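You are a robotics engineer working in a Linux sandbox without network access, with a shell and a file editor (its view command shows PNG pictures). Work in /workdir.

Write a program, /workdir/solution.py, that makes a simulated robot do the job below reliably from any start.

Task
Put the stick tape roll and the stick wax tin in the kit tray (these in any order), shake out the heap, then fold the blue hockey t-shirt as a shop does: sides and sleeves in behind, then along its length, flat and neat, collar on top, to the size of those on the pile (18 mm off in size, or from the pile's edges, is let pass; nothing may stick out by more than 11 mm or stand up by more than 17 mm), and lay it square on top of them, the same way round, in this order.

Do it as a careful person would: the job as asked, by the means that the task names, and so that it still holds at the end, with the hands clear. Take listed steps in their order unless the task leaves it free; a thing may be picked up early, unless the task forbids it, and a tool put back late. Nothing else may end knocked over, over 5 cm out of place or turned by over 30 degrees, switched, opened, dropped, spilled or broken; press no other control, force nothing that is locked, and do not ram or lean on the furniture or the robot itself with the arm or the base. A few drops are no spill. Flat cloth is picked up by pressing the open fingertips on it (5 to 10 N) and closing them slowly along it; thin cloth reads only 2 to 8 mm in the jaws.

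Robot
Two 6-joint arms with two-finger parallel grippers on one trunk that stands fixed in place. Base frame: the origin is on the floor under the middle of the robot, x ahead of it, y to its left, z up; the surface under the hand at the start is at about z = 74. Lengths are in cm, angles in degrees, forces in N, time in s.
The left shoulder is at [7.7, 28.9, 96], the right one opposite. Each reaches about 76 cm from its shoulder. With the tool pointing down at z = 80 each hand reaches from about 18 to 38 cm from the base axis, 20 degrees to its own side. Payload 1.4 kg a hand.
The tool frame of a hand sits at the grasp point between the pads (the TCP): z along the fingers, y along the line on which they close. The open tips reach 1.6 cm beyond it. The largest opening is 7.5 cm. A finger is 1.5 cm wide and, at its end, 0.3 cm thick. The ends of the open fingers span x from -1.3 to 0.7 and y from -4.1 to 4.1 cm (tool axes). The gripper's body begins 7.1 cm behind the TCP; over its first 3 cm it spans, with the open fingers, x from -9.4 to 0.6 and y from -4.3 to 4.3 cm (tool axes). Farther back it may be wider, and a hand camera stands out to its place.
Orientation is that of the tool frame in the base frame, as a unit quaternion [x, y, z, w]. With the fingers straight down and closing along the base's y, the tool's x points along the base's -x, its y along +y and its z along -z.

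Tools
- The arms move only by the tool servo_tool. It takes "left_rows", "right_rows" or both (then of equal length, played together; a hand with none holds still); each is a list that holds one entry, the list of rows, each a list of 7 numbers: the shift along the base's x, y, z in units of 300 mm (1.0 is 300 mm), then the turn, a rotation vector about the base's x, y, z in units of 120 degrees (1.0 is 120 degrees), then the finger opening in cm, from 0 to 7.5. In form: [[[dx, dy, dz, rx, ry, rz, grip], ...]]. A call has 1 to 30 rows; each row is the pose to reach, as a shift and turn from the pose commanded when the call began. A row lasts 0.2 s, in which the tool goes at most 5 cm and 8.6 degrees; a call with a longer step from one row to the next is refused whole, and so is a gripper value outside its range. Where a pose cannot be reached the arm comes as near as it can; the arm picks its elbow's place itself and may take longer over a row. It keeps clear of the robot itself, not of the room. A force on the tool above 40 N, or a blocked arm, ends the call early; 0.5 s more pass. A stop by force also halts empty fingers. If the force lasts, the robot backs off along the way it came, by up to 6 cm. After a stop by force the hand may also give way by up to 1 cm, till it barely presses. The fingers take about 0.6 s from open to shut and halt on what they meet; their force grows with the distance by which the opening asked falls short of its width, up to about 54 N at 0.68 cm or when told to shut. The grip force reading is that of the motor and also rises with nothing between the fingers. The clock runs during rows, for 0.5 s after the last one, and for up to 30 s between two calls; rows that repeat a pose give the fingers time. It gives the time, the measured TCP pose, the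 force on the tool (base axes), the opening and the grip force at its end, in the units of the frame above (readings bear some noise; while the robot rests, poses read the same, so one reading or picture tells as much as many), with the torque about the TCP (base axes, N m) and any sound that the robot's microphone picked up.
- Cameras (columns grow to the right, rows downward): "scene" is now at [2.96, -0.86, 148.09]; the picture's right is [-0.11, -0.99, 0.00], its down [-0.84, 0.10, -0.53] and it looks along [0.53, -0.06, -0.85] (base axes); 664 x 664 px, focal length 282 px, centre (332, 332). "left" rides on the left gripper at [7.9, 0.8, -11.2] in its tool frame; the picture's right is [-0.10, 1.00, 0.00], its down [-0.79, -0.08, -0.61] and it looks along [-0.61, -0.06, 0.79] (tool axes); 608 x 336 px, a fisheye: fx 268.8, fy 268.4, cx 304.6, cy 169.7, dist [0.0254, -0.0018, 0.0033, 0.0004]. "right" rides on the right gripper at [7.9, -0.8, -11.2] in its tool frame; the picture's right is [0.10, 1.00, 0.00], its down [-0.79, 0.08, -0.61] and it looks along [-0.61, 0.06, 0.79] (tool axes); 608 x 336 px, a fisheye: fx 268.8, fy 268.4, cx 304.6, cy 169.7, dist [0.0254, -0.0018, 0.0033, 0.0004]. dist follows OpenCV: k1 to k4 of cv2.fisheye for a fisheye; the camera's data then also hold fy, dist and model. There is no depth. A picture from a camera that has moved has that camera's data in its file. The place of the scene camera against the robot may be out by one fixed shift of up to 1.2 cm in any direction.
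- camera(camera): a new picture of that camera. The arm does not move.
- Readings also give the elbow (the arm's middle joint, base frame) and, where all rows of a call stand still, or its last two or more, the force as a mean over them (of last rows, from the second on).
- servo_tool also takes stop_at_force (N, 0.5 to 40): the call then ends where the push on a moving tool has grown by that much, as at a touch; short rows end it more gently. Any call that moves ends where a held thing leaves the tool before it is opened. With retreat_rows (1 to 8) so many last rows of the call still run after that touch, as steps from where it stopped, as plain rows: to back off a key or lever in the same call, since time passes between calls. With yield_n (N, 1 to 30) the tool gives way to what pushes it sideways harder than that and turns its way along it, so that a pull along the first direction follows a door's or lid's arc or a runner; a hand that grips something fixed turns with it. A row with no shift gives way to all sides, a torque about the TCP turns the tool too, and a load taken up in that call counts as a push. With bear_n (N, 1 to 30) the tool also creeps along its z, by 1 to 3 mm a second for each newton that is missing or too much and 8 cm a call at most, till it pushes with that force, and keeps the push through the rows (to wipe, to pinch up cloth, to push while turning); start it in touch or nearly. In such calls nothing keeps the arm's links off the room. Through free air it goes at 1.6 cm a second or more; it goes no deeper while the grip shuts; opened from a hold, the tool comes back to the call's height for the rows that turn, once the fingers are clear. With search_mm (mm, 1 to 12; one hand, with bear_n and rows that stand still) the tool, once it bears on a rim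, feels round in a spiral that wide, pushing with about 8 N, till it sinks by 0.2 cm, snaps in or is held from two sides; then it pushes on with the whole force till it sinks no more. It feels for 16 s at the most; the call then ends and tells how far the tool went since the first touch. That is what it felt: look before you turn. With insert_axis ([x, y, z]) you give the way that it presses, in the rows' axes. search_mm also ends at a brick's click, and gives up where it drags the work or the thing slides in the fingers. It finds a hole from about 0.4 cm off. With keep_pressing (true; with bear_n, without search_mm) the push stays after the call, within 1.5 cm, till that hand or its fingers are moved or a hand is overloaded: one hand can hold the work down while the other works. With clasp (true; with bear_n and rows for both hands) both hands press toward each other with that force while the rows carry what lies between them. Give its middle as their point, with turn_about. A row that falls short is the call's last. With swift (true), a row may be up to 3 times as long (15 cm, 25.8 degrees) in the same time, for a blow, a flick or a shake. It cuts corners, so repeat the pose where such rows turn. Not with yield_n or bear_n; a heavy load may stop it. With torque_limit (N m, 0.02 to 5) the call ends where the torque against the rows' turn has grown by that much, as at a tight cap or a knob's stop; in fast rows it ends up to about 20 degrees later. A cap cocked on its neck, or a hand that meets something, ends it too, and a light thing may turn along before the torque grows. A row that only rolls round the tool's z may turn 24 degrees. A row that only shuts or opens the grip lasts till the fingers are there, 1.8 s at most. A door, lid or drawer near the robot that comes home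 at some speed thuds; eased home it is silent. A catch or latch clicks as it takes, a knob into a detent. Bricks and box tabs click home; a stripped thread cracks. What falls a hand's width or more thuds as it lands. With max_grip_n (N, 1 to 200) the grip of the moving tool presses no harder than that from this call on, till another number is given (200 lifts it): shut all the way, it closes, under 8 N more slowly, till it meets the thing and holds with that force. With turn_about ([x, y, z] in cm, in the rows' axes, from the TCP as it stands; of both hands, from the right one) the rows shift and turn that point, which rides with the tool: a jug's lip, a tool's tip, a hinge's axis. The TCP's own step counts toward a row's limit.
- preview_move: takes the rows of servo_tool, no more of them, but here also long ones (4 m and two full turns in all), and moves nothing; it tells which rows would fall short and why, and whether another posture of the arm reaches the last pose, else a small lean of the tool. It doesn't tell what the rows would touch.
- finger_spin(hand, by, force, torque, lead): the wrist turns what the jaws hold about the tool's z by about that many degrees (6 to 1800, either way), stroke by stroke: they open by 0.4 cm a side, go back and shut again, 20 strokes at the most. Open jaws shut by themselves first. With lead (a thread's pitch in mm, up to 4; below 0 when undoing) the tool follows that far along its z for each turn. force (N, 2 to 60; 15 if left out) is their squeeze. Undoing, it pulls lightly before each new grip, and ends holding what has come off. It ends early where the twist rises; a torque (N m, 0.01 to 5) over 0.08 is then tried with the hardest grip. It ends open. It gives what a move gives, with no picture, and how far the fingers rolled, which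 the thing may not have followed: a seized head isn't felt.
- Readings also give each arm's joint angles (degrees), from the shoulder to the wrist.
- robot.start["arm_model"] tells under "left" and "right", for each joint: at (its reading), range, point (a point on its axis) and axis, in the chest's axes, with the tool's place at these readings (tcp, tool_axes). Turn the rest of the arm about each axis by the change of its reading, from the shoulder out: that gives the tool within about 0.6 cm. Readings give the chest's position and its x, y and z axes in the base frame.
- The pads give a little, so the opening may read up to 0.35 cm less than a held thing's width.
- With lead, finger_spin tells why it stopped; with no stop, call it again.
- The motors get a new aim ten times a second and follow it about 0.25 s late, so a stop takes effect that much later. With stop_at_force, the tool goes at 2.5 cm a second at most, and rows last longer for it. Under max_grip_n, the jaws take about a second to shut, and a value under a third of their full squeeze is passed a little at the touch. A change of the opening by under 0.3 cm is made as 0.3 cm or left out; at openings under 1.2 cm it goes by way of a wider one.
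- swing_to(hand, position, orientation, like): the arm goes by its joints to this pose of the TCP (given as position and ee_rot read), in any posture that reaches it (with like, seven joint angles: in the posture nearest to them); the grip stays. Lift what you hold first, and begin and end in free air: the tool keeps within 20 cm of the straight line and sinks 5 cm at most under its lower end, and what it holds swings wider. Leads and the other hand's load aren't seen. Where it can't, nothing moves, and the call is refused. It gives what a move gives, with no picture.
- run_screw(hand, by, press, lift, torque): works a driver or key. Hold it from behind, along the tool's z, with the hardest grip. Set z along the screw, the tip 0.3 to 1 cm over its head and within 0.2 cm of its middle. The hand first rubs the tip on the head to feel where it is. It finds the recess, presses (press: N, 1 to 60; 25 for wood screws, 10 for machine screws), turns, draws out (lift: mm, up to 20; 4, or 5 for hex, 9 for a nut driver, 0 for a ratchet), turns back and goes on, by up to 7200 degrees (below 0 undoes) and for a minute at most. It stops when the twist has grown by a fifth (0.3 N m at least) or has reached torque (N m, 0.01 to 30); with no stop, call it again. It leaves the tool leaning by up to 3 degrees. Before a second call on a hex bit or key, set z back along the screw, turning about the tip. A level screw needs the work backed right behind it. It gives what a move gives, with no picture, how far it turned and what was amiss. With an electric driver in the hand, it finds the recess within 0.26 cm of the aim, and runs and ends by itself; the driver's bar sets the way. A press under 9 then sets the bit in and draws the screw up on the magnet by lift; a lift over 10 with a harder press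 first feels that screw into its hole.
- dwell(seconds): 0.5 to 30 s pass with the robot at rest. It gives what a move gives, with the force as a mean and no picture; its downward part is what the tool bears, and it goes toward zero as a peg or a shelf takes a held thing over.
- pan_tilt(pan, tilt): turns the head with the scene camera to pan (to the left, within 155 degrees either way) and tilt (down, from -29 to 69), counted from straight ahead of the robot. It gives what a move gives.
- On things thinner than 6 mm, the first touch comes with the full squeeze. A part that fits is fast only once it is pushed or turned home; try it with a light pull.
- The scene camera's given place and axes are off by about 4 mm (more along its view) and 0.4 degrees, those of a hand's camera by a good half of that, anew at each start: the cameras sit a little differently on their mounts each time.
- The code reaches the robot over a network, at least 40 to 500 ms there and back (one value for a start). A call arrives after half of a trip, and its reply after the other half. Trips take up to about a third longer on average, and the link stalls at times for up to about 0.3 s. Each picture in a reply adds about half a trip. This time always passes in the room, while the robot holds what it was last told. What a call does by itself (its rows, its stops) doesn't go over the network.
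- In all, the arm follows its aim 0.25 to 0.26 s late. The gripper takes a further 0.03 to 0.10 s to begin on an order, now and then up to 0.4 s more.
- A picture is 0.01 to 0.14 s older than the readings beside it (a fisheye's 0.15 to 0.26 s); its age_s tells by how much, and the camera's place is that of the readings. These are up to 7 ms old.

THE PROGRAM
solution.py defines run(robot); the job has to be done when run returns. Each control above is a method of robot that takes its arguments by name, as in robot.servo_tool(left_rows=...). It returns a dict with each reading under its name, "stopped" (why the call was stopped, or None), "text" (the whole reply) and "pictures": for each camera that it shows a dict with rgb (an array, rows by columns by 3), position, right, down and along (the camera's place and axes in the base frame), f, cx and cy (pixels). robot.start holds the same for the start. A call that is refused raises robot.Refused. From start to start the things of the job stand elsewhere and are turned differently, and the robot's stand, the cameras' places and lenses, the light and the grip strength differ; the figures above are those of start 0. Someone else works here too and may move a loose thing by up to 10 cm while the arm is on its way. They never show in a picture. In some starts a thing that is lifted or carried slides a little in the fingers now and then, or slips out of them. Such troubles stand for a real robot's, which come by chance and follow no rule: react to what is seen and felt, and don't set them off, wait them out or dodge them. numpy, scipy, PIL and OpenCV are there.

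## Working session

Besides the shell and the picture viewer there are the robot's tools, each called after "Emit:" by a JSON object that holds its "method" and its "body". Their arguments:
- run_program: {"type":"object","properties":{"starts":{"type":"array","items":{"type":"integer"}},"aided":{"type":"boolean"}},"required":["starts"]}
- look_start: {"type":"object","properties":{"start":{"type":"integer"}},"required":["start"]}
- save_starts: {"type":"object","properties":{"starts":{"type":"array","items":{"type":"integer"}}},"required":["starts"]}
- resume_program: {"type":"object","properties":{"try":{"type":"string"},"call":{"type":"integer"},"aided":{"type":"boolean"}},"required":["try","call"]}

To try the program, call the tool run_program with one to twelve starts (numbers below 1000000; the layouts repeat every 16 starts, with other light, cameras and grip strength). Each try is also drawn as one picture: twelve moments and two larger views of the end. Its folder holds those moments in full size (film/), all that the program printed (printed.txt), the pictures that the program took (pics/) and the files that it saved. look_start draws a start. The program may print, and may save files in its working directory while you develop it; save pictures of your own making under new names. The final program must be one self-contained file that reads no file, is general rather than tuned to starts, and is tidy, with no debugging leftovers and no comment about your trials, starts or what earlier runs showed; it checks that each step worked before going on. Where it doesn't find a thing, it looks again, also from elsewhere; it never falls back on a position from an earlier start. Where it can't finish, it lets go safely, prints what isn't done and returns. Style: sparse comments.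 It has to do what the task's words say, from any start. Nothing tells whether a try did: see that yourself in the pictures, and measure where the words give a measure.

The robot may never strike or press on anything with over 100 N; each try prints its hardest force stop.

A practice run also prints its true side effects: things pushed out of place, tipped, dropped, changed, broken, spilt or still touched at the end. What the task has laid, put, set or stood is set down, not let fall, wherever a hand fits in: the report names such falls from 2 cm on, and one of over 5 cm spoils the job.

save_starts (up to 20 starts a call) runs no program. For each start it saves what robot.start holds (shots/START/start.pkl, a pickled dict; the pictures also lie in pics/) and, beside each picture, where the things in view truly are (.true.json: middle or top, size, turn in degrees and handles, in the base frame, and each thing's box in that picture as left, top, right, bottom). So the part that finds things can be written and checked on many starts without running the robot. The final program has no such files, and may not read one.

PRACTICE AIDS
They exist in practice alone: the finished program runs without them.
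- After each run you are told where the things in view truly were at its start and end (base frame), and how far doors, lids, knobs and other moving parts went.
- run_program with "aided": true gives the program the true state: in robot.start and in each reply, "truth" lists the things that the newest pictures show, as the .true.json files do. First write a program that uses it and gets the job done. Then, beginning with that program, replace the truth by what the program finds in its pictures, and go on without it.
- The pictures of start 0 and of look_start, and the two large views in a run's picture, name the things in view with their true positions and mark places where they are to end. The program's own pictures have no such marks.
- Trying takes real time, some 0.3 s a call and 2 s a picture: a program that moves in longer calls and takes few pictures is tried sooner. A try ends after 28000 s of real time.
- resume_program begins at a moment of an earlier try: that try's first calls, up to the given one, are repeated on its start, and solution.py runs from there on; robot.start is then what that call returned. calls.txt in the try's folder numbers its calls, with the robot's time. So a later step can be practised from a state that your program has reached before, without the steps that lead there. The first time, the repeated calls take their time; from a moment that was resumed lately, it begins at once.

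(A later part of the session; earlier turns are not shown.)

```bash
cd /workdir/dev; cat moves.py fold.py
```

```text
# ---------------------------------------------------------------- handling cloth

HOVER = 2.8
TRUNK = 17.0
PITCHES = (0, 6, -6, 12, -12, 18, -18, 24, 29, 33, 37, 40, 43)


def can_stand(A, hand, p, R, spare=0.0):
    """Whether the fingertips can come down at p, and spare cm farther out."""
    at = xyz(p + A.offset[hand], TABLE) - TIP * R[:, 2]
    camera = at + R @ CAMERA
    if camera[0] < TRUNK or A.tray and camera[2] < TABLE + 7 and distance_to_box(A.tray, TRAY, camera) < 3.5:
        return False
    return all(margin(hand, at + d, R) >= 2.5 for d in (xyz(spare * dirv(radial(hand, at)), 0), HOVER * UP - [1.4, 0, 0]))


def stance(A, hand, points, yaw, slack=40):
    """Cost and tool axes for the fingertips to stand level at the points, closing across the line of yaw or nearly."""
    points, found = np.reshape(points, (-1, 2)), [(math.inf, None)]
    for off in range(-slack, slack + 1, 10):
        for facing in (yaw + off, yaw + off + 180):
            turned = abs(wrap(facing - radial(hand, points.mean(0))))
            for pitch, spare in ((pitch, spare) for spare in (2.0, 0.7) for pitch in PITCHES if turned < 112):
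                R = tool(facing, pitch)
                if all(can_stand(A, hand, p, R, spare) for p in points):
                    gap = min(gap_between(**{**A.cmd, hand: (xyz(p + A.offset[hand], TABLE) - TIP * R[:, 2], R)}) for p in points)
                    cost = abs(off) * min(1, 45 / slack) ** 2 + 0.8 * abs(pitch) + 0.1 * turned - 15 * spare + 20 * max(3 - gap, 0)
                    found.append((cost, R))
                    break
    return min(found, key=lambda f: f[0])


def pitch_of(R):
    return math.degrees(math.asin(R[:2, 2] @ dirv(yaw_of(R))))


def sight(A, hand, p, mask, height, trust, yoke=None):
    """Learns how far from the scene camera's places the hand finds the cloth, trusting the distance in part.

    Along the straight top of a shoulder, with yoke as the t-shirt's frame, only the seam tells the place."""
    view, s = A.close_up(hand), SIDE[hand]
    shift, misfit = shift_of_outline(view, mask, p, A.offset[hand], height + A.floor[hand])
    if yoke:
        along = dirv(yoke.yaw - s * 63)
        shift = shift + along * (along @ (A.offset[hand] - shift))
        seam = find_seam(view, Frame(yoke.o + shift, yoke.yaw), s, height + A.floor[hand])
        log('  seam', seam)  # DEV
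        shift = shift + along * (seam or 0)
    facing = dirv(yaw_of(A.cmd[hand][1]))
    log('  outline', hand, 'at', p, 'was', A.offset[hand], 'now', shift, 'misfit', misfit, 'pitch', pitch_of(A.cmd[hand][1]), 'yaw', heading(facing))  # DEV
    found = misfit < 0.9 and norm(shift) < 6
    if found:
        A.offset[hand] = shift + facing * (facing @ (A.offset[hand] - shift)) * (1 - trust)
    return found


def touch(A, hand, p, R, opening, mask=None, thick=0.3, force=6, tilt=0, yoke=None):
    """Sets the open fingertips on the cloth at p, the hand's camera correcting the place. Returns where they are."""
    if R is None:
        raise Trouble('the cloth is out of reach')
    base = PILE_TOP if A.pile and distance_to_box(A.pile, PILE, p) < 1 else 0.0
    over = xyz(p + A.offset[hand], TABLE + base + thick + HOVER) - TIP * R[:, 2]
    if norm(over - A.cmd[hand][0]) < 6:
        A.move(hand, over, R, opening, n=2)
    else:
        A.travel({hand: (over, R, opening)}, clear=TABLE + 10 + base + 2 * thick)
    if mask is not None and not sight(A, hand, p, mask, base + thick, np.interp(pitch_of(R), (10, 40), (1, 0.35)), yoke) and thick < 0.5:
        raise Trouble('the t-shirt is not where it was')
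    steeper = (tool(yaw_of(R), pitch) for pitch in np.arange(pitch_of(R), 47, 2))
    R = rot(xyz(dirv(yaw_of(R)), 0), tilt) @ next((R2 for R2 in steeper if can_stand(A, hand, p, R2, 1.2)), R)
    aim = xyz(p + A.offset[hand] - 1.8 * R[:2, 2], TABLE + base + A.floor[hand] + 0.6)
    low = A.tip(hand) + aim - A.felt_tip(hand) - TIP * R[:, 2]
    before = A.last[hand + '_ft_force'][2]
    for again in (False, True):
        rows = A.line(hand, A.cmd[hand][0] + (2.0 + thick) * UP) if again else []
        A.play({hand: rows + [(low + lift * UP, R, opening) for lift in (1.2 + thick, 0.6, 0)]})
        for _ in range(3):
            A.play({hand: [A.now(hand)] * 4}, bear_n=force)
            if A.last[hand + '_ft_force'][2] - before > 0.4 * force:
                break
        A.floor[hand] = float(np.clip(A.felt_tip(hand)[2] - TABLE - base - 0.2, -0.3, 1.2))
        if mask is None or thick > 1.3 or not sight(A, hand, p, mask, base + thick, 0.8, yoke):
            return p
        miss = p + A.offset[hand] - A.felt_tip(hand)[:2]
        state(A, hand, 'touch'); log('    miss', miss, 'along, across', Frame((0, 0), yaw_of(R)).local(miss))  # DEV
        if again or norm(miss) < 0.9:
            return p - miss
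        low = low + xyz(miss, 0)


def holds(A, hand):
    return A.grip[hand] == 0 and 0.03 < A.width(hand) < 2.5


def pinch(A, hand, p, yaw, inward, mask, opening=2.8, thick=0.3, least=0.15, slack=40, yoke=None):
    """Pinches the cloth at p; after a miss, farther in, wider and tilted. Returns the point that the inner finger took."""
    usual = A.offset[hand]
    for force, tilt, enough in ((6, 0, least), (8, 5, least), (8, -5, least / 2), (10, 0, 0)):
        R = stance(A, hand, p, yaw, slack)[1]
        taken = touch(A, hand, p, R, opening, mask, thick, force, tilt, yoke)
        at, R = A.cmd[hand]
        openings = [*np.arange(opening - 0.6, 1.25, -0.6), 0, 0]
        A.play({hand: [(at + 0.02 * (-1) ** i * UP, R, g) for i, g in enumerate(openings)]}, bear_n=force)
        state(A, hand, 'shut')  # DEV
        at = A.cmd[hand][0]
        for lift in (0.0, 0.5, 1.0):
            if A.width(hand) > 0.03 and (A.last[hand + '_grasp_force'] < 30 or A.width(hand) > 1.5):
                A.move(hand, at + lift * UP, grip=0, n=3)
                state(A, hand, 'wait')  # DEV
        state(A, hand, 'closed' if holds(A, hand) and A.width(hand) >= enough else f'MISS{tilt}')  # DEV
        if holds(A, hand) and A.width(hand) >= enough:
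            A.offset[hand] = (A.offset[hand] + usual) / 2
            return taken + R[:2, 1] * np.sign(R[:2, 1] @ inward) * opening / 2
        A.move(hand, grip=opening)
        p, opening = p + inward, min(opening + 0.4, 7.5)
    raise Trouble('the cloth does not come up in the fingers')


def make_way(A, hand, shift=(0, 0)):
    """Raises what the hand holds a little and leans the wrist out of the other arm's way."""
    p, R = A.cmd[hand]
    A.move(hand, *giving_way(hand, p + xyz(shift, 2.0), tool(yaw_of(R)), 28), n=3)


def check_hold(A, hands):
    if not all(holds(A, h) for h in hands):
        raise Trouble('the cloth has slipped from the fingers')


def carry(A, paths, step=3.5, **options):
    for _ in range(3):
        whole = A.glide(paths, step, **options)
        check_hold(A, paths)
        if whole or max(norm(A.felt_tip(h) - points[-1]) for h, (points, _) in paths.items()) < 3.5:
            return
        if 'force' in str(A.last['stopped']):
            break
        paths = {h: ([p for p in points if norm(p - points[-1]) <= norm(A.tip(h) - points[-1])], R) for h, (points, R) in paths.items()}
    raise Trouble('the move with the cloth was cut short')


def nudge(A, shifts, step=1.5):
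    carry(A, {h: ([A.tip(h) + shift], A.cmd[h][1]) for h, shift in shifts.items()}, step)


def to_height(A, hand, height):
    return UP * (TABLE + A.floor[hand] + height - A.felt_tip(hand)[2])


def let_go(A, onward, opening=2.5):
    """Opens, strokes on along the given shifts to uncurl the cloth's end, and lifts."""
    rows = {}
    for h, shift in onward.items():
        tip, R = A.tip(h), A.cmd[h][1]
        way = [tip + xyz(shift, 0) * k + UP * z for k, z in ((0.5, 0.1), (1, 0.4), (1.2, 3), (1.2, 7))]
        rows[h] = [(*A.cmd[h], opening)] + [(*tip_pose(h, p, R, 1.0), opening) for p in way]
    A.play(kept_apart(rows) if len(rows) == 2 else rows)


def set_down(A, hands, height=3.0):
    if hands:
        A.glide({h: ([A.tip(h) + UP * min(to_height(A, h, height)[2], -0.1)], A.cmd[h][1]) for h in hands})
        let_go(A, {h: (0, 0) for h in hands}, 4.0)


def slide(A, start, end):
    """Presses on the folded cloth at start and draws it over the table."""
    options = {h: stance(A, h, [start, *through([start, end], n=3)], heading(end - start), 30) for h in SIDE}
    hand = min(options, key=lambda h: options[h][0])
    touch(A, hand, start, options[hand][1], 7.0, force=4)
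    at, R = A.cmd[hand]
    A.play({hand: [(at + xyz(p - start, 0), R, 7.0) for p in through([start, end + 1.5 * unit(end - start)], 1.8)]}, bear_n=4)
    state(A, hand, 'slid'); log('    wanted', end + A.offset[hand])  # DEV
    A.play({hand: [(*tip_pose(hand, A.tip(hand) + z * UP, A.cmd[hand][1], 1.0), 7.0) for z in (2, 6)]})


# ---------------------------------------------------------------- where to fold

HALF = np.array([9.3, 9.3])
HELD = np.array([(1.8, 15.2), (37.4, 23.9)])
LENGTH = 48.6
LEFT_AT_HEM, RIGHT_AT_HEM = ('left', 'right'), ('right', 'left')


def strain(hand, points, height=0.0, facing=None):
    """How awkward it is for the fingertips to be at the points."""
    points = np.reshape(points, (-1, 2))
    if facing is not None:
        height -= 0.13 * beyond(abs(wrap(facing - radial(hand, points[0]), 180)), 15)
    far = stretch_to(hand, points)
    over = beyond(far, 58 + height)
    return float((over + 0.5 * over ** 2 + 4 * beyond(22 + 0.4 * np.clip(far - 44, 0, 16), points[:, 0])).sum())


def crowding(boxes, points, room):
    short = [beyond(room, distance_to_box(box, size, points).min()) for box, size in zip(boxes, (TRAY, PILE)) if box]
    return float(sum(3 * s + 1.5 * s ** 2 for s in short))


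def hem_hold(A, G, s):
    """The point of the side seam nearest to the hem that lies on the table."""
    return G(1.8 + beyond(A.edge + 0.8, G(1.8, s * 16.1)[0]), s * 16.1)


def cuff_holds(G, s):
    """Points along the cuff, from the sleeve's tip back."""
    back = np.arange(9.0)
    return G(37.8 - 0.88 * back, s * (25.2 - 0.45 * back))


def side_cost(A, boxes, G, s, hands):
    """For taking up the side s of the t-shirt at G, with one hand at the hem corner and one at the cuff."""
    at_cuff, cuff = min(((strain(hands[1], p, 2.5) + 6 * i, p) for i, p in enumerate(cuff_holds(G, s)[::2])), key=lambda o: o[0])
    hem, camera = hem_hold(A, G, s), cuff - 12 * dirv(radial(hands[1], cuff))
    return (strain(hands[0], hem, np.interp(hem[0], (23, 30, 50), (-8, -5, 0))) + at_cuff
            + 3 * beyond(G.local(hem)[0], 2.3) ** 1.5 + crowding(boxes, np.array([hem, cuff]), 5)
            + crowding(boxes, camera, 4) * (stretch_to(hands[1], cuff) > 57))


def turned_in_cost(G, s, hands):
    return sum(strain(h, G(a, s * (2 * half - b - 1.0)), 5) for h, (a, b), half in zip(hands, HELD, HALF))


def shoulder_pull(A, G):
    """How far the strip at G has to slide toward its hem for both hands to reach its shoulders, and at what cost."""
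    def cost(pull):
        return (sum(strain(h, G(46.4 - pull, s * 9.5), -1, G.yaw - s * 32) for h, s in SIDE.items())
                + beyond(A.edge - 13, G(-pull, 0)[0]) ** 1.5 + 0.15 * pull + 2 * (pull > 0))

    pull = min(range(0, 31, 2), key=cost)
    return pull, cost(pull)


def rolling_place(A, G):
    """How far along its length the strip at G has to move for the last fold, and at what cost."""
    def cost(ahead):
        hands = sum(strain(h, G(ahead + 44, s * 8.3), 12 + 6 * math.sin(math.radians(G.yaw))) + strain(h, G(ahead + 5, s * 8.3), 2)
                    for h, s in SIDE.items())
        return hands + 0.6 * (beyond(A.edge + 0.5, G(ahead, np.array([-10, 10]))[:, 0]) ** 1.5).sum() + 0.03 * ahead

    ahead = min(range(-10, 30, 2), key=cost)
    return ahead, cost(ahead)


def plan_second_side(A, F, boxes):
    """Cost and place for turning in the right side, once it is held, and for the fold after that."""
    def cost(G, drawn_by):
        rim = np.concatenate([G(np.arange(0, 52, 3.0), b) for b in (-10.4, 10.4)])
        return (turned_in_cost(G, -1, LEFT_AT_HEM) + shoulder_pull(A, G)[1] + rolling_place(A, G)[1] + crowding(boxes, rim, 2.5)
                + 0.5 * drawn_by + 5 * (drawn_by > 0))

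    return min(((cost(G, d), G) for d in (0, 5, 10) for G in [Frame(F(0, -d), F.yaw)]), key=lambda o: o[0])


def plan_first_side(A, F, tray):
    """Cost, place and hands for drawing the open t-shirt by its left side to where all the folds are within reach."""
    boxes = (tray, A.pile)

    def cost(q, hands):
        G = Frame(q, q[2])
        rim = np.concatenate([G(np.arange(0, 52, 3.0), b) for b in (-10.4, 10.4)])
        moved = norm(G.o - F.o) + 0.4 * abs(G.yaw - F.yaw)
        return (strain(hands[1], G(37.4, 21.4), 15) + turned_in_cost(G, 1, hands) + side_cost(A, boxes, G, -1, LEFT_AT_HEM)
                + plan_second_side(A, G, boxes)[0] + crowding(boxes, rim, 2.5)
                + 0.1 * moved + 0.25 * abs(G.yaw - F.yaw) + 12 * (moved > 0) + 2 * beyond(G.o[0], F.o[0] + 0.2 * (G.o - F.o)[1]))

    options = []
    for hands in (LEFT_AT_HEM, RIGHT_AT_HEM):
        start = min(((F.o[0], y, yaw) for y in range(-10, 9, 6) for yaw in (-10, 2)), key=lambda q: cost(q, hands))
        for q in (climb(lambda q: -cost(q, hands), start, (2, 3, 4), 3)[0], (*F.o, F.yaw)):
            options.append((cost(q, hands) + side_cost(A, boxes, F, 1, hands), Frame(q, q[2]), hands))
    return min(options, key=lambda o: o[0])


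# ---------------------------------------------------------------- folding

def first_in_reach(A, hand, points, yaw, slack):
    return next((p for p in points if all(stance(A, hand, p + [d, 0], yaw, slack)[1] is not None for d in (-0.5, 0.5))), points[-1])


def take_side(A, F, mask, s, hands):
    """Returns the points of the t-shirt that the hands hold, as (a, distance from the middle line)."""
    H, S = fit_part(mask, F, (4, s * 18)), fit_part(mask, F, (34, s * 24))
    H = F if F(0, s * 18)[0] < A.edge else H
    log('  parts', H(0, s * 18) - F(0, s * 18), H.yaw - F.yaw, S(33, s * 24) - F(33, s * 24), S.yaw - F.yaw)  # DEV
    seam = hem_hold(A, H, s) + np.arange(9)[:, None] * H.u
    corner = first_in_reach(A, hands[0], seam, F.yaw + s * 25, 50)
    at_hem = pinch(A, hands[0], corner, F.yaw + s * 25, 0.2 * F.u - 0.8 * s * F.v, mask, slack=50)
    make_way(A, hands[0], -s * F.v)
    cuff = first_in_reach(A, hands[1], cuff_holds(S, s), S.yaw + s * 10, 40)
    at_cuff = pinch(A, hands[1], cuff, S.yaw + s * 10, -0.4 * S.u - 0.5 * s * S.v, mask)
    return np.array([H.local(at_hem), S.local(at_cuff)]) * [1, s]


def draw_side(A, G, s, hands, held, heights):
    """Draws the t-shirt to G by the held side."""
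    ends = {h: G(a, s * (b - 0.22 * z), z) + xyz(A.offset[h], 0) for h, (a, b), z in zip(hands, held, heights)}
    carry(A, {h: ([xyz(0.8 * A.tip(h) + 0.2 * end, end[2]), end], tool(G.yaw)) for h, end in ends.items()}, 2.0)
    facts(A, 'drawn', True)  # DEV


def turn_in(A, G, s, hands, held, aims):
    """Folds the held side over, the hands' cameras telling how wide the flap is."""
    paths = {}
    for h, (a, b), aim, short in zip(hands, held, aims, (3.4, 2.7)):
        first, crest = A.tip(h), 1.7 + 0.58 * (b - 9.8)
        end = G(a + 0.4, s * (2 * aim - b + short), 2.6 + A.floor[h]) + xyz(A.offset[h], 0)
        arch = [xyz(first + (end - first) * t, max(TABLE + A.floor[h] + crest * k, first[2] * (t < 0.6)))
                for t, k in ((0.1, 0.5), (0.28, 0.9), (0.5, 1), (0.78, 0.72))]
        paths[h] = ([*arch, end], facing_within(h, end, G.yaw - s * 22))
    carry(A, paths, 3.0)
    for look in range(2):
        shifts = {}
        for h, (a, b), aim in zip(hands, held, aims):
            view, tip, z = A.close_up(h), A.felt_tip(h)[:2], 0.6 + A.floor[h]
            flap = middling(cloth_ends(view, tip + np.arange(-5, 4.1)[:, None] * G.u, s * G.v, z, b - 3))
            wide = 0.75 * (look == 0) if flap is None else b - 1.5 - flap - aim
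            if h == hands[0]:
                hem = middling(cloth_ends(view, tip - s * np.arange(2.5, 6)[:, None] * G.v, -G.u, z - 0.3, a + 6))
                along = 0.0 if hem is None else np.clip(a + 0.4 - hem, -3, 3)
            log('  flap', h, 'held', a, b, 'aim', aim, 'flap', flap, 'wide', wide, 'hem', hem, 'tip', A.felt_tip(h), 'floor', A.floor[h], 'pitch', pitch_of(A.cmd[h][1]))  # DEV
            shifts[h] = xyz(along * G.u - s * G.v * np.clip(1.8 * wide, -1.2, 6), 0) + to_height(A, h, 2.0)
        if look and max(map(norm, shifts.values())) < 1.0:
            break
        nudge(A, shifts)
    facts(A, 'held', True)  # DEV
    let_go(A, {h: -2.5 * s * G.v for h in SIDE})
    return G


def fold_first_side(A, view, mask, F):
    cost, G, hands = plan_first_side(A, F, A.tray)
    log('place', G.o, G.yaw, hands, cost, 'without the tray', plan_first_side(A, F, None)[0])  # DEV
    if in_the_way(A.tray) and cost > plan_first_side(A, F, None)[0] + 8 and clear_tray(A):
        return F
    too_far = stretch_to(hands[1], cuff_holds(F, 1)[0]) > 66 and norm(G.o - F.o) > 5
    if too_far and clear_tray(A):
        return F
    held = take_side(A, F, mask, 1, hands)
    if too_far:
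        G = Frame((max(A.edge, 24), -6), 0)
        draw_side(A, G, 1, hands, held, (2.0, 2.5))
        let_go(A, {h: 2.5 * G.v for h in SIDE})
        return G
    if norm(G.o - F.o) > 0:
        draw_side(A, G, 1, hands, held, (max(4.0, norm(held[0] - HALF_SHIRT[0]) + 1.5), 11.5))
    return turn_in(A, G, 1, hands, held, HALF - 0.3)


def fold_line(view, F):
    """How far the cloth goes to the left at the hem and at the sleeves."""
    return [middling(cloth_ends(view, F(a, 0 * a), F.v, 0.8, 32)) for a in (np.arange(1.5, 12), np.arange(28.0, 44))]


def fold_second_side(A, view, mask, F):
    """Makes up for what the first fold is too wide or too narrow."""
    aims = HALF - [0.3, 0] + np.clip(HALF - fold_line(view, F), -2.4, 2.4)
    log('   first', cloth_ends(view, F(np.arange(1.5, 48, 3), np.zeros(16)), F.v, 0.8, 22), aims)  # DEV
    G, held = plan_second_side(A, F, (A.tray, A.pile))[1], take_side(A, F, mask, -1, LEFT_AT_HEM)
    log('place 2', G.o, F.o)  # DEV
    if norm(G.o - F.o) > 0:
        draw_side(A, G, -1, LEFT_AT_HEM, held, (3.0, 5.0))
    return turn_in(A, G, -1, LEFT_AT_HEM, held, aims)


def fold_strip(A, view, mask, F):
    """Slides the strip within reach if it has to, or else folds it along its length."""
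    pull = shoulder_pull(A, F)[0]
    log('pull', pull, rolling_place(A, F))  # DEV
    if pull:
        a = next((a for a in range(6 + pull // 3, 44) if F(a - pull, 0)[0] > max(A.edge + 2.5, 24)), 44)
        slide(A, F(a, 0), F(a - pull, 0))
        return F
    side_view(A, F(34, 0), [90, 80, 70, 60], 18, 1.5, 'strip')  # DEV
    points = GRID[mask]
    for h, s in SIDE.items():
        out = dirv(F.yaw + s * 58)
        corner = points[np.argsort(points @ out)[-6:]].mean(0)
        pinch(A, h, corner - 1.6 * out, F.yaw - s * 32, -0.6 * out, mask, 3.0, 0.9, slack=20)
    return roll_over(A, F)


def roll_over(A, F):
    """Draws the strip into place and rolls its upper half over the lower, low enough to keep the sleeves in."""
    a, b = np.array([F.local(A.felt_tip(h) - xyz(A.offset[h], 0)) for h in SIDE]).T
    span, yaws = abs(b[0] - b[1]) / 2 - 0.2, {h: yaw_of(A.cmd[h][1]) for h in SIDE}

    def over(G, way, face=85):
        return {h: ([G(a, s * span, z + A.floor[h]) + xyz(A.offset[h], 0) for a, z in way],
                    facing_within(h, G(way[-1][0], s * span), yaws[h] + wrap(G.yaw - s * face - yaws[h], 180))) for h, s in SIDE.items()}

    draw = max(rolling_place(A, Frame(F(0, b.mean()), F.yaw))[0], 1)
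    H = Frame(F(draw, b.mean()), F.yaw)
    carry(A, over(H, [(a.mean() - draw + 1, 3), (44, 8)], 32), 2.5)
    lower = A.scene().plan('blue', TABLE + 0.6) & drawn(H(np.array([4, 22, 22, 4]), np.array([-18, -18, 18, 18])))
    facts(A, 'ahead'); log('HEM', 'draw', draw, H.o, H.yaw, 'span', span, area(lower))  # DEV
    if area(lower) > 300:
        seen = oblong(GRID[lower], F.yaw)[0]
        log('HEM', seen.o, seen.yaw)  # DEV
        if abs(seen.yaw - F.yaw) < 14 and abs(H.local(seen.o)[1]) < 6:
            H = Frame(seen(-4, 0), seen.yaw)
    carry(A, over(H, [(35, 7.5), (24, 7.5)]), 3.5)
    carry(A, over(H, [(16, 8), (11, 7.5)]), 3.5)
    for look in range(2):
        to_hem, to_side = {}, {}
        for h, s in SIDE.items():
            view, tip, z = A.close_up(h), A.felt_tip(h)[:2], 0.6 + A.floor[h]
            hem = middling(cloth_ends(view, tip - s * np.arange(0.0, 4)[:, None] * H.v, -H.u, z, 17))
            to_hem[h] = H.local(tip - A.offset[h])[0] if hem is None else hem
            to_side[s] = middling(cloth_ends(view, tip - (to_hem[h] - np.arange(0.7, 3, 0.5))[:, None] * H.u, s * H.v, z, 6))
            log('  sights', h, hem, to_side[s], H.local(tip - A.offset[h]))  # DEV
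        sideways = 0.0 if None in to_side.values() else np.clip((to_side[1] - to_side[-1]) / 2, -2.5, 2.5)
        if look: break  # DEV
        ends = {h: A.tip(h) + xyz(H.u * (7.0 - to_hem[h]) + H.v * sideways, 0) for h in SIDE}
        carry(A, {h: ([end, end + to_height(A, h, OPT.get('low', 2.5))], A.cmd[h][1]) for h, end in ends.items()}, 1.5)
    facts(A, 'down', True)  # DEV
    let_go(A, {h: -6.0 * H.u - 1.5 * s * H.v for h, s in SIDE.items()})
    return Frame(H(24, 0), H.yaw + 180)


def smooth_collar(A, view, mask, F):
    """Strokes the collar's end forward where it has curled back over the print."""
    start, end = F(8, 0), F(24, 0)
    options = {h: stance(A, h, [start, F(21, 0)], F.yaw, 30) for h in SIDE}
    hand = min(options, key=lambda h: options[h][0])
    touch(A, hand, start, options[hand][1], 7.0, force=3)
    A.move(hand, A.cmd[hand][0] + 4.5 * UP, n=3)
    low, stroke = A.tip(hand) + to_height(A, hand, 2.0), xyz(end - start, 0)
    A.glide({hand: ([low, low + stroke, low + stroke + 5 * UP], A.cmd[hand][1])}, 2.0)
    return F
```

```bash
cd /workdir/dev; cat heap.py tow.py
```

```text
# ---------------------------------------------------------------- shaking out

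MIDLINE = -2.0
SLEEVES = (1, 2)


def shake(A, hands):
    A.play({h: [(A.cmd[h][0] - 9 * k * UP, A.cmd[h][1], 0) for k in (1, 1, 0, 0, 1, 1, 0, 0, 0, 0)] for h in hands}, swift=True)
    check_hold(A, hands)


def rising(start, top):
    return [xyz((start + top) / 2, 0.25 * start[2] + 0.75 * top[2]), top]


def draw_out(A, hand, height=14):
    """Lifts the t-shirt in one hand, shakes it, and trails it over the table toward that hand's own side."""
    top = np.array([max(A.edge + 12, 37), -17 * SIDE[hand], TABLE + 60])
    end = top + (-1, SIDE[hand] * (50 - 0.5 * (height - 14)), height - 60)
    A.park(OTHER[hand])
    carry(A, {hand: (rising(A.tip(hand), top), tool(radial(hand, top)))}, 4.5)
    shake(A, [hand])
    carry(A, {hand: (rising(top, end), tool(radial(hand, end)))}, 4.0)


def take_corner(A, hand, mask, corner, opening=3.4, thick=0.6):
    inward = inward_at(mask, corner)
    return pinch(A, hand, corner + (1.0 + 0.4 * opening) * inward, heading(inward), inward, mask, opening, thick, slack=90)


def reaches(A, hand, mask, corner):
    p = corner + 2.4 * inward_at(mask, corner)
    return p[0] > A.edge + 1 and not crowding((A.tray, A.pile), p, 3) and stance(A, hand, p, radial(hand, p), 30)[1] is not None


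def take_tail(A, hand):
    """The end that the other hand has trailed is the corner of the t-shirt farthest from its hold."""
    mask, hold = A.scene().cloth(), A.felt_tip(OTHER[hand])[:2]
    corners = sorted(corners_of(mask), key=lambda p: -norm(p - hold))
    tail = next((p for p in corners[:3] if norm(p - hold) > 15 and reaches(A, hand, mask, p)), None)
    facts(A, 'streak'); log('  tail', hand, tail, np.array(corners[:3]).ravel())  # DEV
    if tail is None:
        raise Trouble('no corner has come out')
    take_corner(A, hand, mask, tail)


def abreast(span, way, twist=0):
    """Paths for hands that stay span apart. way: (x, height)."""
    return {h: ([np.array([x, MIDLINE + s * span / 2, TABLE + z]) for x, z in way], tool(s * twist)) for h, s in SIDE.items()}


def stretch(A):
    """Raises the t-shirt between the hands, draws it taut and shakes it. Returns the hands' distance."""
    place = [(50, 44)]
    least = min(44, norm(A.felt_tip('left') - A.felt_tip('right')) - 1)
    carry(A, {h: (rising(A.tip(h), p), R) for h, ((p,), R) in abreast(least, place).items()}, 4.0)
    A.glide(abreast(62, place), 1.0, stop_at_force=9)
    span = float(norm(A.felt_tip('left') - A.felt_tip('right')))
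    log('TAUT', span, bool(A.last['stopped']), A.width('left'), A.width('right'))  # DEV
    carry(A, abreast(span - 4, place))
    shake(A, SIDE)
    facts(A, 'taut', True)  # DEV
    return span


def hang_anew(A, hand, height=22):
    """One hand keeps its hold, and the other takes the corner that then hangs lowest. Returns that other hand."""
    set_down(A, [h for h in SIDE if h != hand and holds(A, h)], 44)
    draw_out(A, hand, height)
    take_tail(A, OTHER[hand])
    return OTHER[hand]


def take_two_corners(A, mask):
    """Lifts the heap by its rim, and works from there to one corner and on to another."""
    centre = GRID[mask].mean(0)
    rim = sorted([*corners_of(mask), *to_base(max(contours(mask), key=len)[::20, 0])], key=lambda p: -norm(p - centre))
    hand, p = next(((h, p) for p in rim for h in sorted(SIDE, key=lambda h: stretch_to(h, p)) if reaches(A, h, mask, p)), (None, None))
    if hand is None:
        raise Trouble('the t-shirt is out of reach')
    take_corner(A, hand, mask, p, 4.5, 1.5)
    hang_anew(A, hand, 14)
    set_down(A, [hand], 6)
    return hang_anew(A, OTHER[hand])


def shift_for(hand, p):
    """How far the t-shirt has to be drawn toward the hand's side for it to reach p."""
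    return next((d for d in range(0, 30, 2) if stretch_to(hand, p + [-0.25 * d, SIDE[hand] * d]) < 62), 30)


def next_corner(A, view):
    """The hand that is to change its hold, the place of its next corner, and whether the print is up if that is the second sleeve.

    Held by a sleeve and the opposite hem corner, the t-shirt shows its other sleeve, and which side is up."""
    mask = view.cloth()
    printed = print_area(view, mask) > 8
    misfit, held, corners = fit_halves(mask, view.plan('seen', TABLE + 0.6), *(A.felt_tip(h)[:2] - A.offset[h] for h in SIDE))
    facts(A, 'across'); log('ACROSS misfit', misfit, 'print', print_area(view, mask), 'held', np.ravel(held), [(p.round().tolist(), round(float(c), 1)) for p, c in corners], 'hands', *(A.felt_tip(h)[:2] - A.offset[h] for h in SIDE))  # DEV
    options = []
    if misfit < 2.4:
        at = {h: next((k for k in range(4) if norm(CORNERS[k] - p) < 7), None) for h, p in zip(SIDE, held)}
        if None not in at.values() and abs(at['left'] - at['right']) == 2:
            hand = next(h for h in SIDE if (at[h] in SLEEVES) == printed)
            return hand, next(corners[k][0] for k in SLEEVES if k not in at.values()), 'print' if printed else 'back'
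        for hand, kept in zip(SIDE, held[::-1]):
            for k, (p, clear) in enumerate(corners):
                j, shift = at[OTHER[hand]], shift_for(hand, p)
                if clear > 2.5 and k not in at.values() and shift <= 22:
                    worth = 0 if j is None else 100 + 10 * (k not in SLEEVES) if abs(j - k) == 2 else 50
                    options.append((worth + norm(CORNERS[k] - kept) / 10 - 0.3 * shift + 0.3 * min(clear, 10), hand, p))
    if options:
        worth, hand, p = max(options, key=lambda o: o[0])
        return hand, p, 'diagonal' if worth > 80 else 'corner'
    p = max(corners_of(mask), key=lambda p: p[0])
    return min(SIDE, key=lambda h: stretch_to(h, p)), p, 'corner'


def change_hold(A, hand, p):
    """The hand lets go and takes the corner at p."""
    shift = min(shift_for(hand, p), 22)
    move = np.array([max(-0.25 * shift, 23 - A.tip(hand)[0]), SIDE[hand] * shift, 0])
    if shift:
        nudge(A, {h: move for h in SIDE}, 3.0)
    set_down(A, [hand])
    A.park(hand)
    mask, p = A.scene().cloth(), p + 0.7 * move[:2]
    options = [q for q in corners_of(mask)[:7] if reaches(A, hand, mask, q)]
    facts(A, 'change'); log('CHANGE', hand, 'shift', shift, p, np.ravel(options))  # DEV
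    if not options:
        raise Trouble('no corner has come out')
    take_corner(A, hand, mask, min(enumerate(options), key=lambda o: norm(o[1] - p) + 0.7 * o[0])[1], 3.0, 0.4)


def lay_doubled(A, hand):
    """Changes holds till the t-shirt lies doubled with the back of its yoke up. Returns the yoke's frame."""
    x = max(A.edge + 3, 30)
    for _ in range(10):
        span, prospect = stretch(A), None
        if span > 43:
            carry(A, abreast(span - 2, [(72, 42), (70, 34), (x + 6, 8), (x, 3.5)]), 4.0)
            hand, p, prospect = next_corner(A, A.scene())
            log('CHOICE', hand, p, prospect)  # DEV
            if prospect == 'back':
                return free_yoke(A, OTHER[hand], p)
            change_hold(A, hand, p)
        if prospect != 'diagonal':
            hand = hang_anew(A, hand)
    raise Trouble('the shoulders do not come out')


def free_yoke(A, hand, far_tip):
    """The hand draws its sleeve off the shoulder, and both let go."""
    s = SIDE[hand]
    nudge(A, {hand: np.array([-7.0, s * 1.0, 1.0]), OTHER[hand]: np.array([-2.0, s * 1.0, 0])}, 2.5)
    let_go(A, {h: (0, 0) for h in SIDE}, 4.0)
    A.park()
    return Frame(Frame(far_tip, s * 40)(-38.6, s * 27.4), s * 40)


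def spread(A, view, mask, F):
    """Shakes the t-shirt by its shoulders, hangs it over the table's edge, and draws it up onto its print."""
    holds_at = {h: F(43.8, s * 14.6) for h, s in SIDE.items()}
    for h in sorted(SIDE, key=lambda h: holds_at[h][0]):
        pinch(A, h, holds_at[h], F.yaw, -dirv(F.yaw + SIDE[h] * 27), mask, 3.0, 0.4, 0.08, yoke=F)
        log('HELD', h, F.local(A.felt_tip(h)[:2] - A.offset[h]), yaw_of(A.cmd[h][1]) - F.yaw)  # DEV
    G, x = Frame((max(A.edge - 2, 22.5), MIDLINE), 0), max(A.edge - 5, 21)
    span, end = 28.2, G.o[0] + 44.5
    for twist in (42, 70):
        carry(A, {h: (rising(A.tip(h), p), R) for h, ((p,), R) in abreast(span, [(44, 50)], twist).items()}, 4.5)
        shake(A, SIDE)
        facts(A, 'hung', True)  # DEV
        carry(A, abreast(span, [(x + 2, 48), (x, 42), (x, 18.5), (A.edge + 6, 3.5)], twist), 4.5)
        carry(A, abreast(span, [(end, 2.3)], 42), 3.0)
        mask = A.scene().cloth(0.4)
        G = fit_body(mask, G, ~overhang(A))[0]
        shown = min(sleeve_end(mask, G, s)[1] for s in SIDE.values())
        facts(A, 'laid'); state(A, 'left', 'laid'); state(A, 'right', 'laid'); log('LAID', twist, G.o, G.yaw, [sleeve_end(mask, G, s)[1] for s in SIDE.values()])  # DEV
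        if shown > 2.0:
            break
    COUNT['laid'] = COUNT.get('laid', 0) + 1  # DEV
    if shown > 3.0:
        carry(A, abreast(span, [(end, 6.5), (end - 1.5, 2.3), (end, 2.1)], 42), 1.5)
        facts(A, 'hopped', True)  # DEV
    let_go(A, {h: (1.5, 0) for h in SIDE})
    return G


def draw_apart(A, F, places):
    """Draws the two held points to their places on the open t-shirt."""
    ends = {h: F(a, SIDE[h] * (b + 0.5), A.floor[h] + 1.8) + xyz(A.offset[h], 0) for h, (a, b) in places.items()}
    nudge(A, {h: to_height(A, h, 1.8) for h in SIDE})
    A.glide({h: ([ends[h]], A.cmd[h][1]) for h in SIDE}, 1.0, stop_at_force=16)
    facts(A, 'apart', True); state(A, 'left', 'apart'); state(A, 'right', 'apart')  # DEV
    let_go(A, {h: 2.0 * s * F.v for h, s in SIDE.items()})
    return F


def tug_sleeves(A, view, mask, F):
    for h, s in SIDE.items():
        take_corner(A, h, mask, sleeve_end(mask, F, s)[0], 2.8, 0.4)
    return draw_apart(A, F, {h: (37.6, 25.4) for h in SIDE})


def tug_hem(A, view, mask, F):
    places = {}
    for h, s in SIDE.items():
        H = fit_part(mask, F, (6, s * 18))
        pinch(A, h, hem_hold(A, H, s), F.yaw + s * 25, 0.2 * F.u - 0.8 * s * F.v, mask, slack=50)
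        places[h] = np.abs(H.local(A.felt_tip(h)[:2] - A.offset[h]))
    return draw_apart(A, F, places)


def lay_again(A, view, mask, F):
    """Takes the t-shirt, which lies open but not flat, by a sleeve and the opposite hem corner."""
    if clear_tray(A):
        return F
    hand = max(SIDE, key=lambda h: sleeve_end(mask, F, SIDE[h])[1])
    s = SIDE[hand]
    take_corner(A, hand, mask, sleeve_end(mask, F, s)[0], 3.0, 0.4)
    pinch(A, OTHER[hand], hem_hold(A, fit_part(mask, F, (6, -s * 18)), -s), F.yaw - s * 25, 0.2 * F.u + 0.8 * s * F.v, mask, slack=50)
    return lay_doubled(A, hand)


def shake_out(A, view, mask, _):
    if clear_tray(A):
        return None
    return lay_doubled(A, take_two_corners(A, mask))


def recover(A):
    """Gets whatever the hands still hold back onto the table."""
    holding = [h for h in SIDE if holds(A, h)]
    empty = [h for h in SIDE if h not in holding]
    if any(A.felt_tip(h)[2] > TABLE + 15 or A.felt_tip(h)[0] < A.edge for h in holding):
        empty, holding = empty + holding[1:], holding[:1]
        A.play({h: [(*A.cmd[h], 4.0)] * 2 for h in empty})
        try:
            draw_out(A, holding[0])
        except Trouble:
            pass
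    set_down(A, holding)
    A.play({h: [(*A.cmd[h], 4.0)] for h in SIDE})


# ---------------------------------------------------------------- onto the pile

STACKED = object()
GYRATION = 77.0


def towing_path(A, start, goal, trail):
    """The hand's places and headings that take the point trailing it from start to goal, each (point, heading)."""
    t = np.linspace(0, 1, 41)
    distance = norm(goal[0] - start[0])

    def roll(q):
        headings = np.interp(t, np.linspace(0, 1, 9), [start[1], *q[1:], goal[1]])
        steps = dirv((headings[1:] + headings[:-1]) / 2) * q[0] / 40
        points = start[0] + np.r_[[[0, 0]], np.cumsum(steps, 0)]
        return points + trail * dirv(headings), headings, points

    def residuals(q):
        hand, headings, points = roll(q)
        late = 1 + 2 * np.clip(1.5 - (1 - t[1:]) * distance / 16, 0, 1)
        return np.r_[6 * (points[-1] - goal[0]), 2 * beyond(stretch_to('right', hand), 70), 0.15 * (q[0] - distance),
                     0.06 * late * np.diff(headings), beyond(min(A.edge + 8, start[0][0]), points[:, 0])]

    bearing = goal[1] + wrap(heading(goal[0] - start[0]) - goal[1])
    guess = np.interp(np.arange(1, 8), (0, 3, 5, 8), (start[1], bearing, bearing, goal[1]))
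    bounds = ([0, *(guess - 30 - 2 * distance)], [1.6 * distance + 5, *(guess + 30 + 2 * distance)])
    return roll(least_squares(residuals, [distance, *guess], bounds=bounds).x)


def drape(A, points):
    return PILE_TOP * np.clip(1.15 - distance_to_box(A.pile, PILE, points) / 8, 0, 1)


def take_fold(A, view, F, held):
    """Pinches all layers at the point held of the packet's fold."""
    mask = view.cloth(1.2 + float(drape(A, F(*held))))
    pinch(A, 'right', F(*held), F.yaw + 90, -0.3 * dirv(F.yaw + heading(held)), mask, 4.6, 1.2, 0.3, slack=20)


def measure_packet(A, view, mask, F):
    A.park('right', angle=85)
    view = A.scene()
    A.pile = find_pile(view) or A.pile
    mask = view.cloth(1.2)
    F, length, sides = oblong(GRID[mask], F.yaw)
    A.packet = (Frame(F(length / 2, 0), F.yaw), np.array([length, np.median(np.diff(sides))]))
    facts(A, 'packet'); log('PACKET', F.o, F.yaw, A.packet[1], 'print', print_area(view, mask, 2.0), 'pile', A.pile.o, A.pile.yaw, '\n', sides.T)  # DEV
    return stack(A, view, mask, A.packet[0])


def stack(A, view, mask, F):
    """Tows the folded t-shirt by a corner at its fold, so that it swings round and comes to lie on the pile."""
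    pile, size = A.pile, A.packet[1]
    goal = Frame(pile(-0.4, 0), pile.yaw + 1.6)
    held = (1.7, 3.0) - size / 2
    reach, slant = norm(held), heading(held)
    trail = reach + GYRATION / reach

    def trailing(P, lead=0.0):
        return P(*held) - trail * dirv(P.yaw + slant - lead), P.yaw + slant - lead

    def cost(back):
        P = Frame(F(-back, 0), F.yaw)
        hand, headings, _ = towing_path(A, trailing(P), trailing(goal, 3.5), trail)
        swept = [box_corners(Frame(p - reach * dirv(a), a - slant), size, [0]) for p, a in zip(hand[:20], headings)]
        hit = beyond(2.0, distance_to_box(A.tray, TRAY, np.concatenate(swept)).min()) if A.tray else 0
        return strain('right', P(*held), 0, P.yaw + slant) + 6 * hit + 0.2 * back + 6 * (back > 0) + crowding((A.tray, pile), P(*held), 8)

    back = min((0, *range(6, 40, 4)), key=cost) if abs(wrap(F.yaw - 180)) < 40 else 0
    log('back', back, [round(cost(b)) for b in (0, *range(6, 40, 4))])  # DEV
    if back:
        A.packet = None
        slide(A, F(-2, 0), F(-2 - back, 0))
        return F
    take_fold(A, view, F, held)
    twist = wrap(yaw_of(A.cmd['right'][1]) - F.yaw - slant)

    def ground(points):
        return np.maximum(drape(A, points), A.felt_tip('right')[2] - TABLE - 1.2 - 0.4 * norm(points - F(*held)))

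    for stop in (32, 15, 7, 0):
        hand, headings, points = towing_path(A, trailing(F), trailing(goal, 3.5), trail)
        left = np.linspace(1, 0, len(points)) * norm(np.diff(points, axis=0)).sum()
        n = max(int((left >= stop).sum()), 2)
        hand += A.tip('right')[:2] - hand[0]
        hand = base_of('right') + (hand - base_of('right')) * np.minimum(1, 71 / stretch_to('right', hand))[:, None]
        lift = np.clip(np.maximum((14 - distance_to_box(pile, PILE, hand)) / 9, (stretch_to('right', hand) - 56) / 10), 0, 1)
        z = TABLE + A.floor['right'] + 1.8 + lift * np.interp(left, (3, 14), (PILE_TOP, 5.5))
        way = through(np.c_[hand, z, headings / 20][:n], 3.0)
        A.play({'right': [(*tip_pose('right', p[:3], facing_within('right', p, 20 * p[3] + twist), 3), 0) for p in way]})
        check_hold(A, ['right'])
        F = guess = Frame(points[n - 1] + (trail - reach) * dirv(headings[n - 1]), headings[n - 1] - slant)
        seen, cover = fit_packet(A.scene(), guess, size, ground)
        F = seen if cover > 0.6 and abs(seen.yaw - guess.yaw) < 35 else guess
        A.packet = (F, size)
        facts(A, 'tow'); state(A, 'right', 'tow'); log('TOW', stop, 'guess', goal.local(guess.o), guess.yaw - goal.yaw, 'seen', goal.local(F.o), F.yaw - goal.yaw, 'cover', cover)  # DEV
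    for _ in range(2):
        along, across = Frame(F.o, F.yaw + slant).local(goal.o)
        share = (trail - reach) / trail
        swing = (across * share + math.radians(goal.yaw - F.yaw) * trail * 0.35) / (share ** 2 + 0.35)
        shift = Frame((0, 0), F.yaw + slant)(np.clip(along, 0, 3.0), 0.8 * swing)
        if norm(shift) < 0.6 or cover < 0.6:
            break
        nudge(A, {'right': xyz(shift * min(1, 4 / norm(shift)), 0)})
        F, cover = fit_packet(A.scene(), F, size, ground)
        log('TRIM', shift, 'seen', goal.local(F.o), F.yaw - goal.yaw, 'cover', cover)  # DEV
    let_go(A, {'right': (0, 0)}, 3.5)
    A.park('right', angle=85)
    return F


def corner_errors(F, goal, size):
    """For each corner of the packet at F, the way to its place at goal, in F's axes."""
    corners = np.array([(1, 1), (1, -1), (-1, -1), (-1, 1)]) * size / 2
    return corners, F.local(goal(*corners.T)) - corners


def best_tug(A, F, size):
    """Where to pinch the fold and how to move that point, and the error that would be left."""
    corners, errors = corner_errors(F, Frame(A.pile.o, A.pile.yaw + 1.6), size)
    options = [(9.0, None, None)]
    for b in np.linspace(-1, 1, 7) * (size[1] / 2 - 3.0):
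        held = np.array([1.7 - size[0] / 2, b])
        if stance(A, 'right', F(*held), F.yaw + 90, 20)[1] is None:
            continue

        def moves(points, pull):
            return pull + (held[0] * pull[1] - held[1] * pull[0]) / GYRATION * points[..., ::-1] * [-1, 1]

        fit = least_squares(lambda f: np.r_[(moves(corners, f) - errors).ravel(), 6 * beyond(-f @ unit(held), 0)], [0.0, 0.0])
        options.append((float(np.abs(moves(corners, fit.x) - errors).max()), held, moves(held, fit.x)))
    return min(options, key=lambda o: o[0])


def square_up(A, view, mask, F):
    """Tugs at the fold of the t-shirt on the pile where that brings its edges nearer to the pile's."""
    size = A.packet[1]
    error = np.abs(corner_errors(F, Frame(A.pile.o, A.pile.yaw + 1.6), size)[1]).max()
    left, held, move = best_tug(A, F, size)
    facts(A, 'end'); log('END', A.pile.local(F.o), F.yaw - A.pile.yaw - 1.6, 'error', error, 'tug', left, held, move)  # DEV
    if error < OPT.get('square', 1.3) or left > error - 0.5:
        r = radial('right', A.pile.o); side_view(A, A.pile.o, [r], 19, 4.0, 'pile'); side_view(A, A.pile.o, [r - 70, r - 60, r - 50, r - 40], 19, 4.0, 'pile2')  # DEV
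        return STACKED
    take_fold(A, view, F, held)
    move = Frame((0, 0), F.yaw)(*(move + 0.5 * unit(held)))
    raised = A.tip('right') + to_height(A, 'right', PILE_TOP + 1.5)
    carry(A, {'right': ([raised, raised + xyz(move, 0)], A.cmd['right'][1])}, 1.2)
    facts(A, 'tug', True)  # DEV
    let_go(A, {'right': (0, 0)}, 3.5)
    A.park('right', angle=85)
    return F
```

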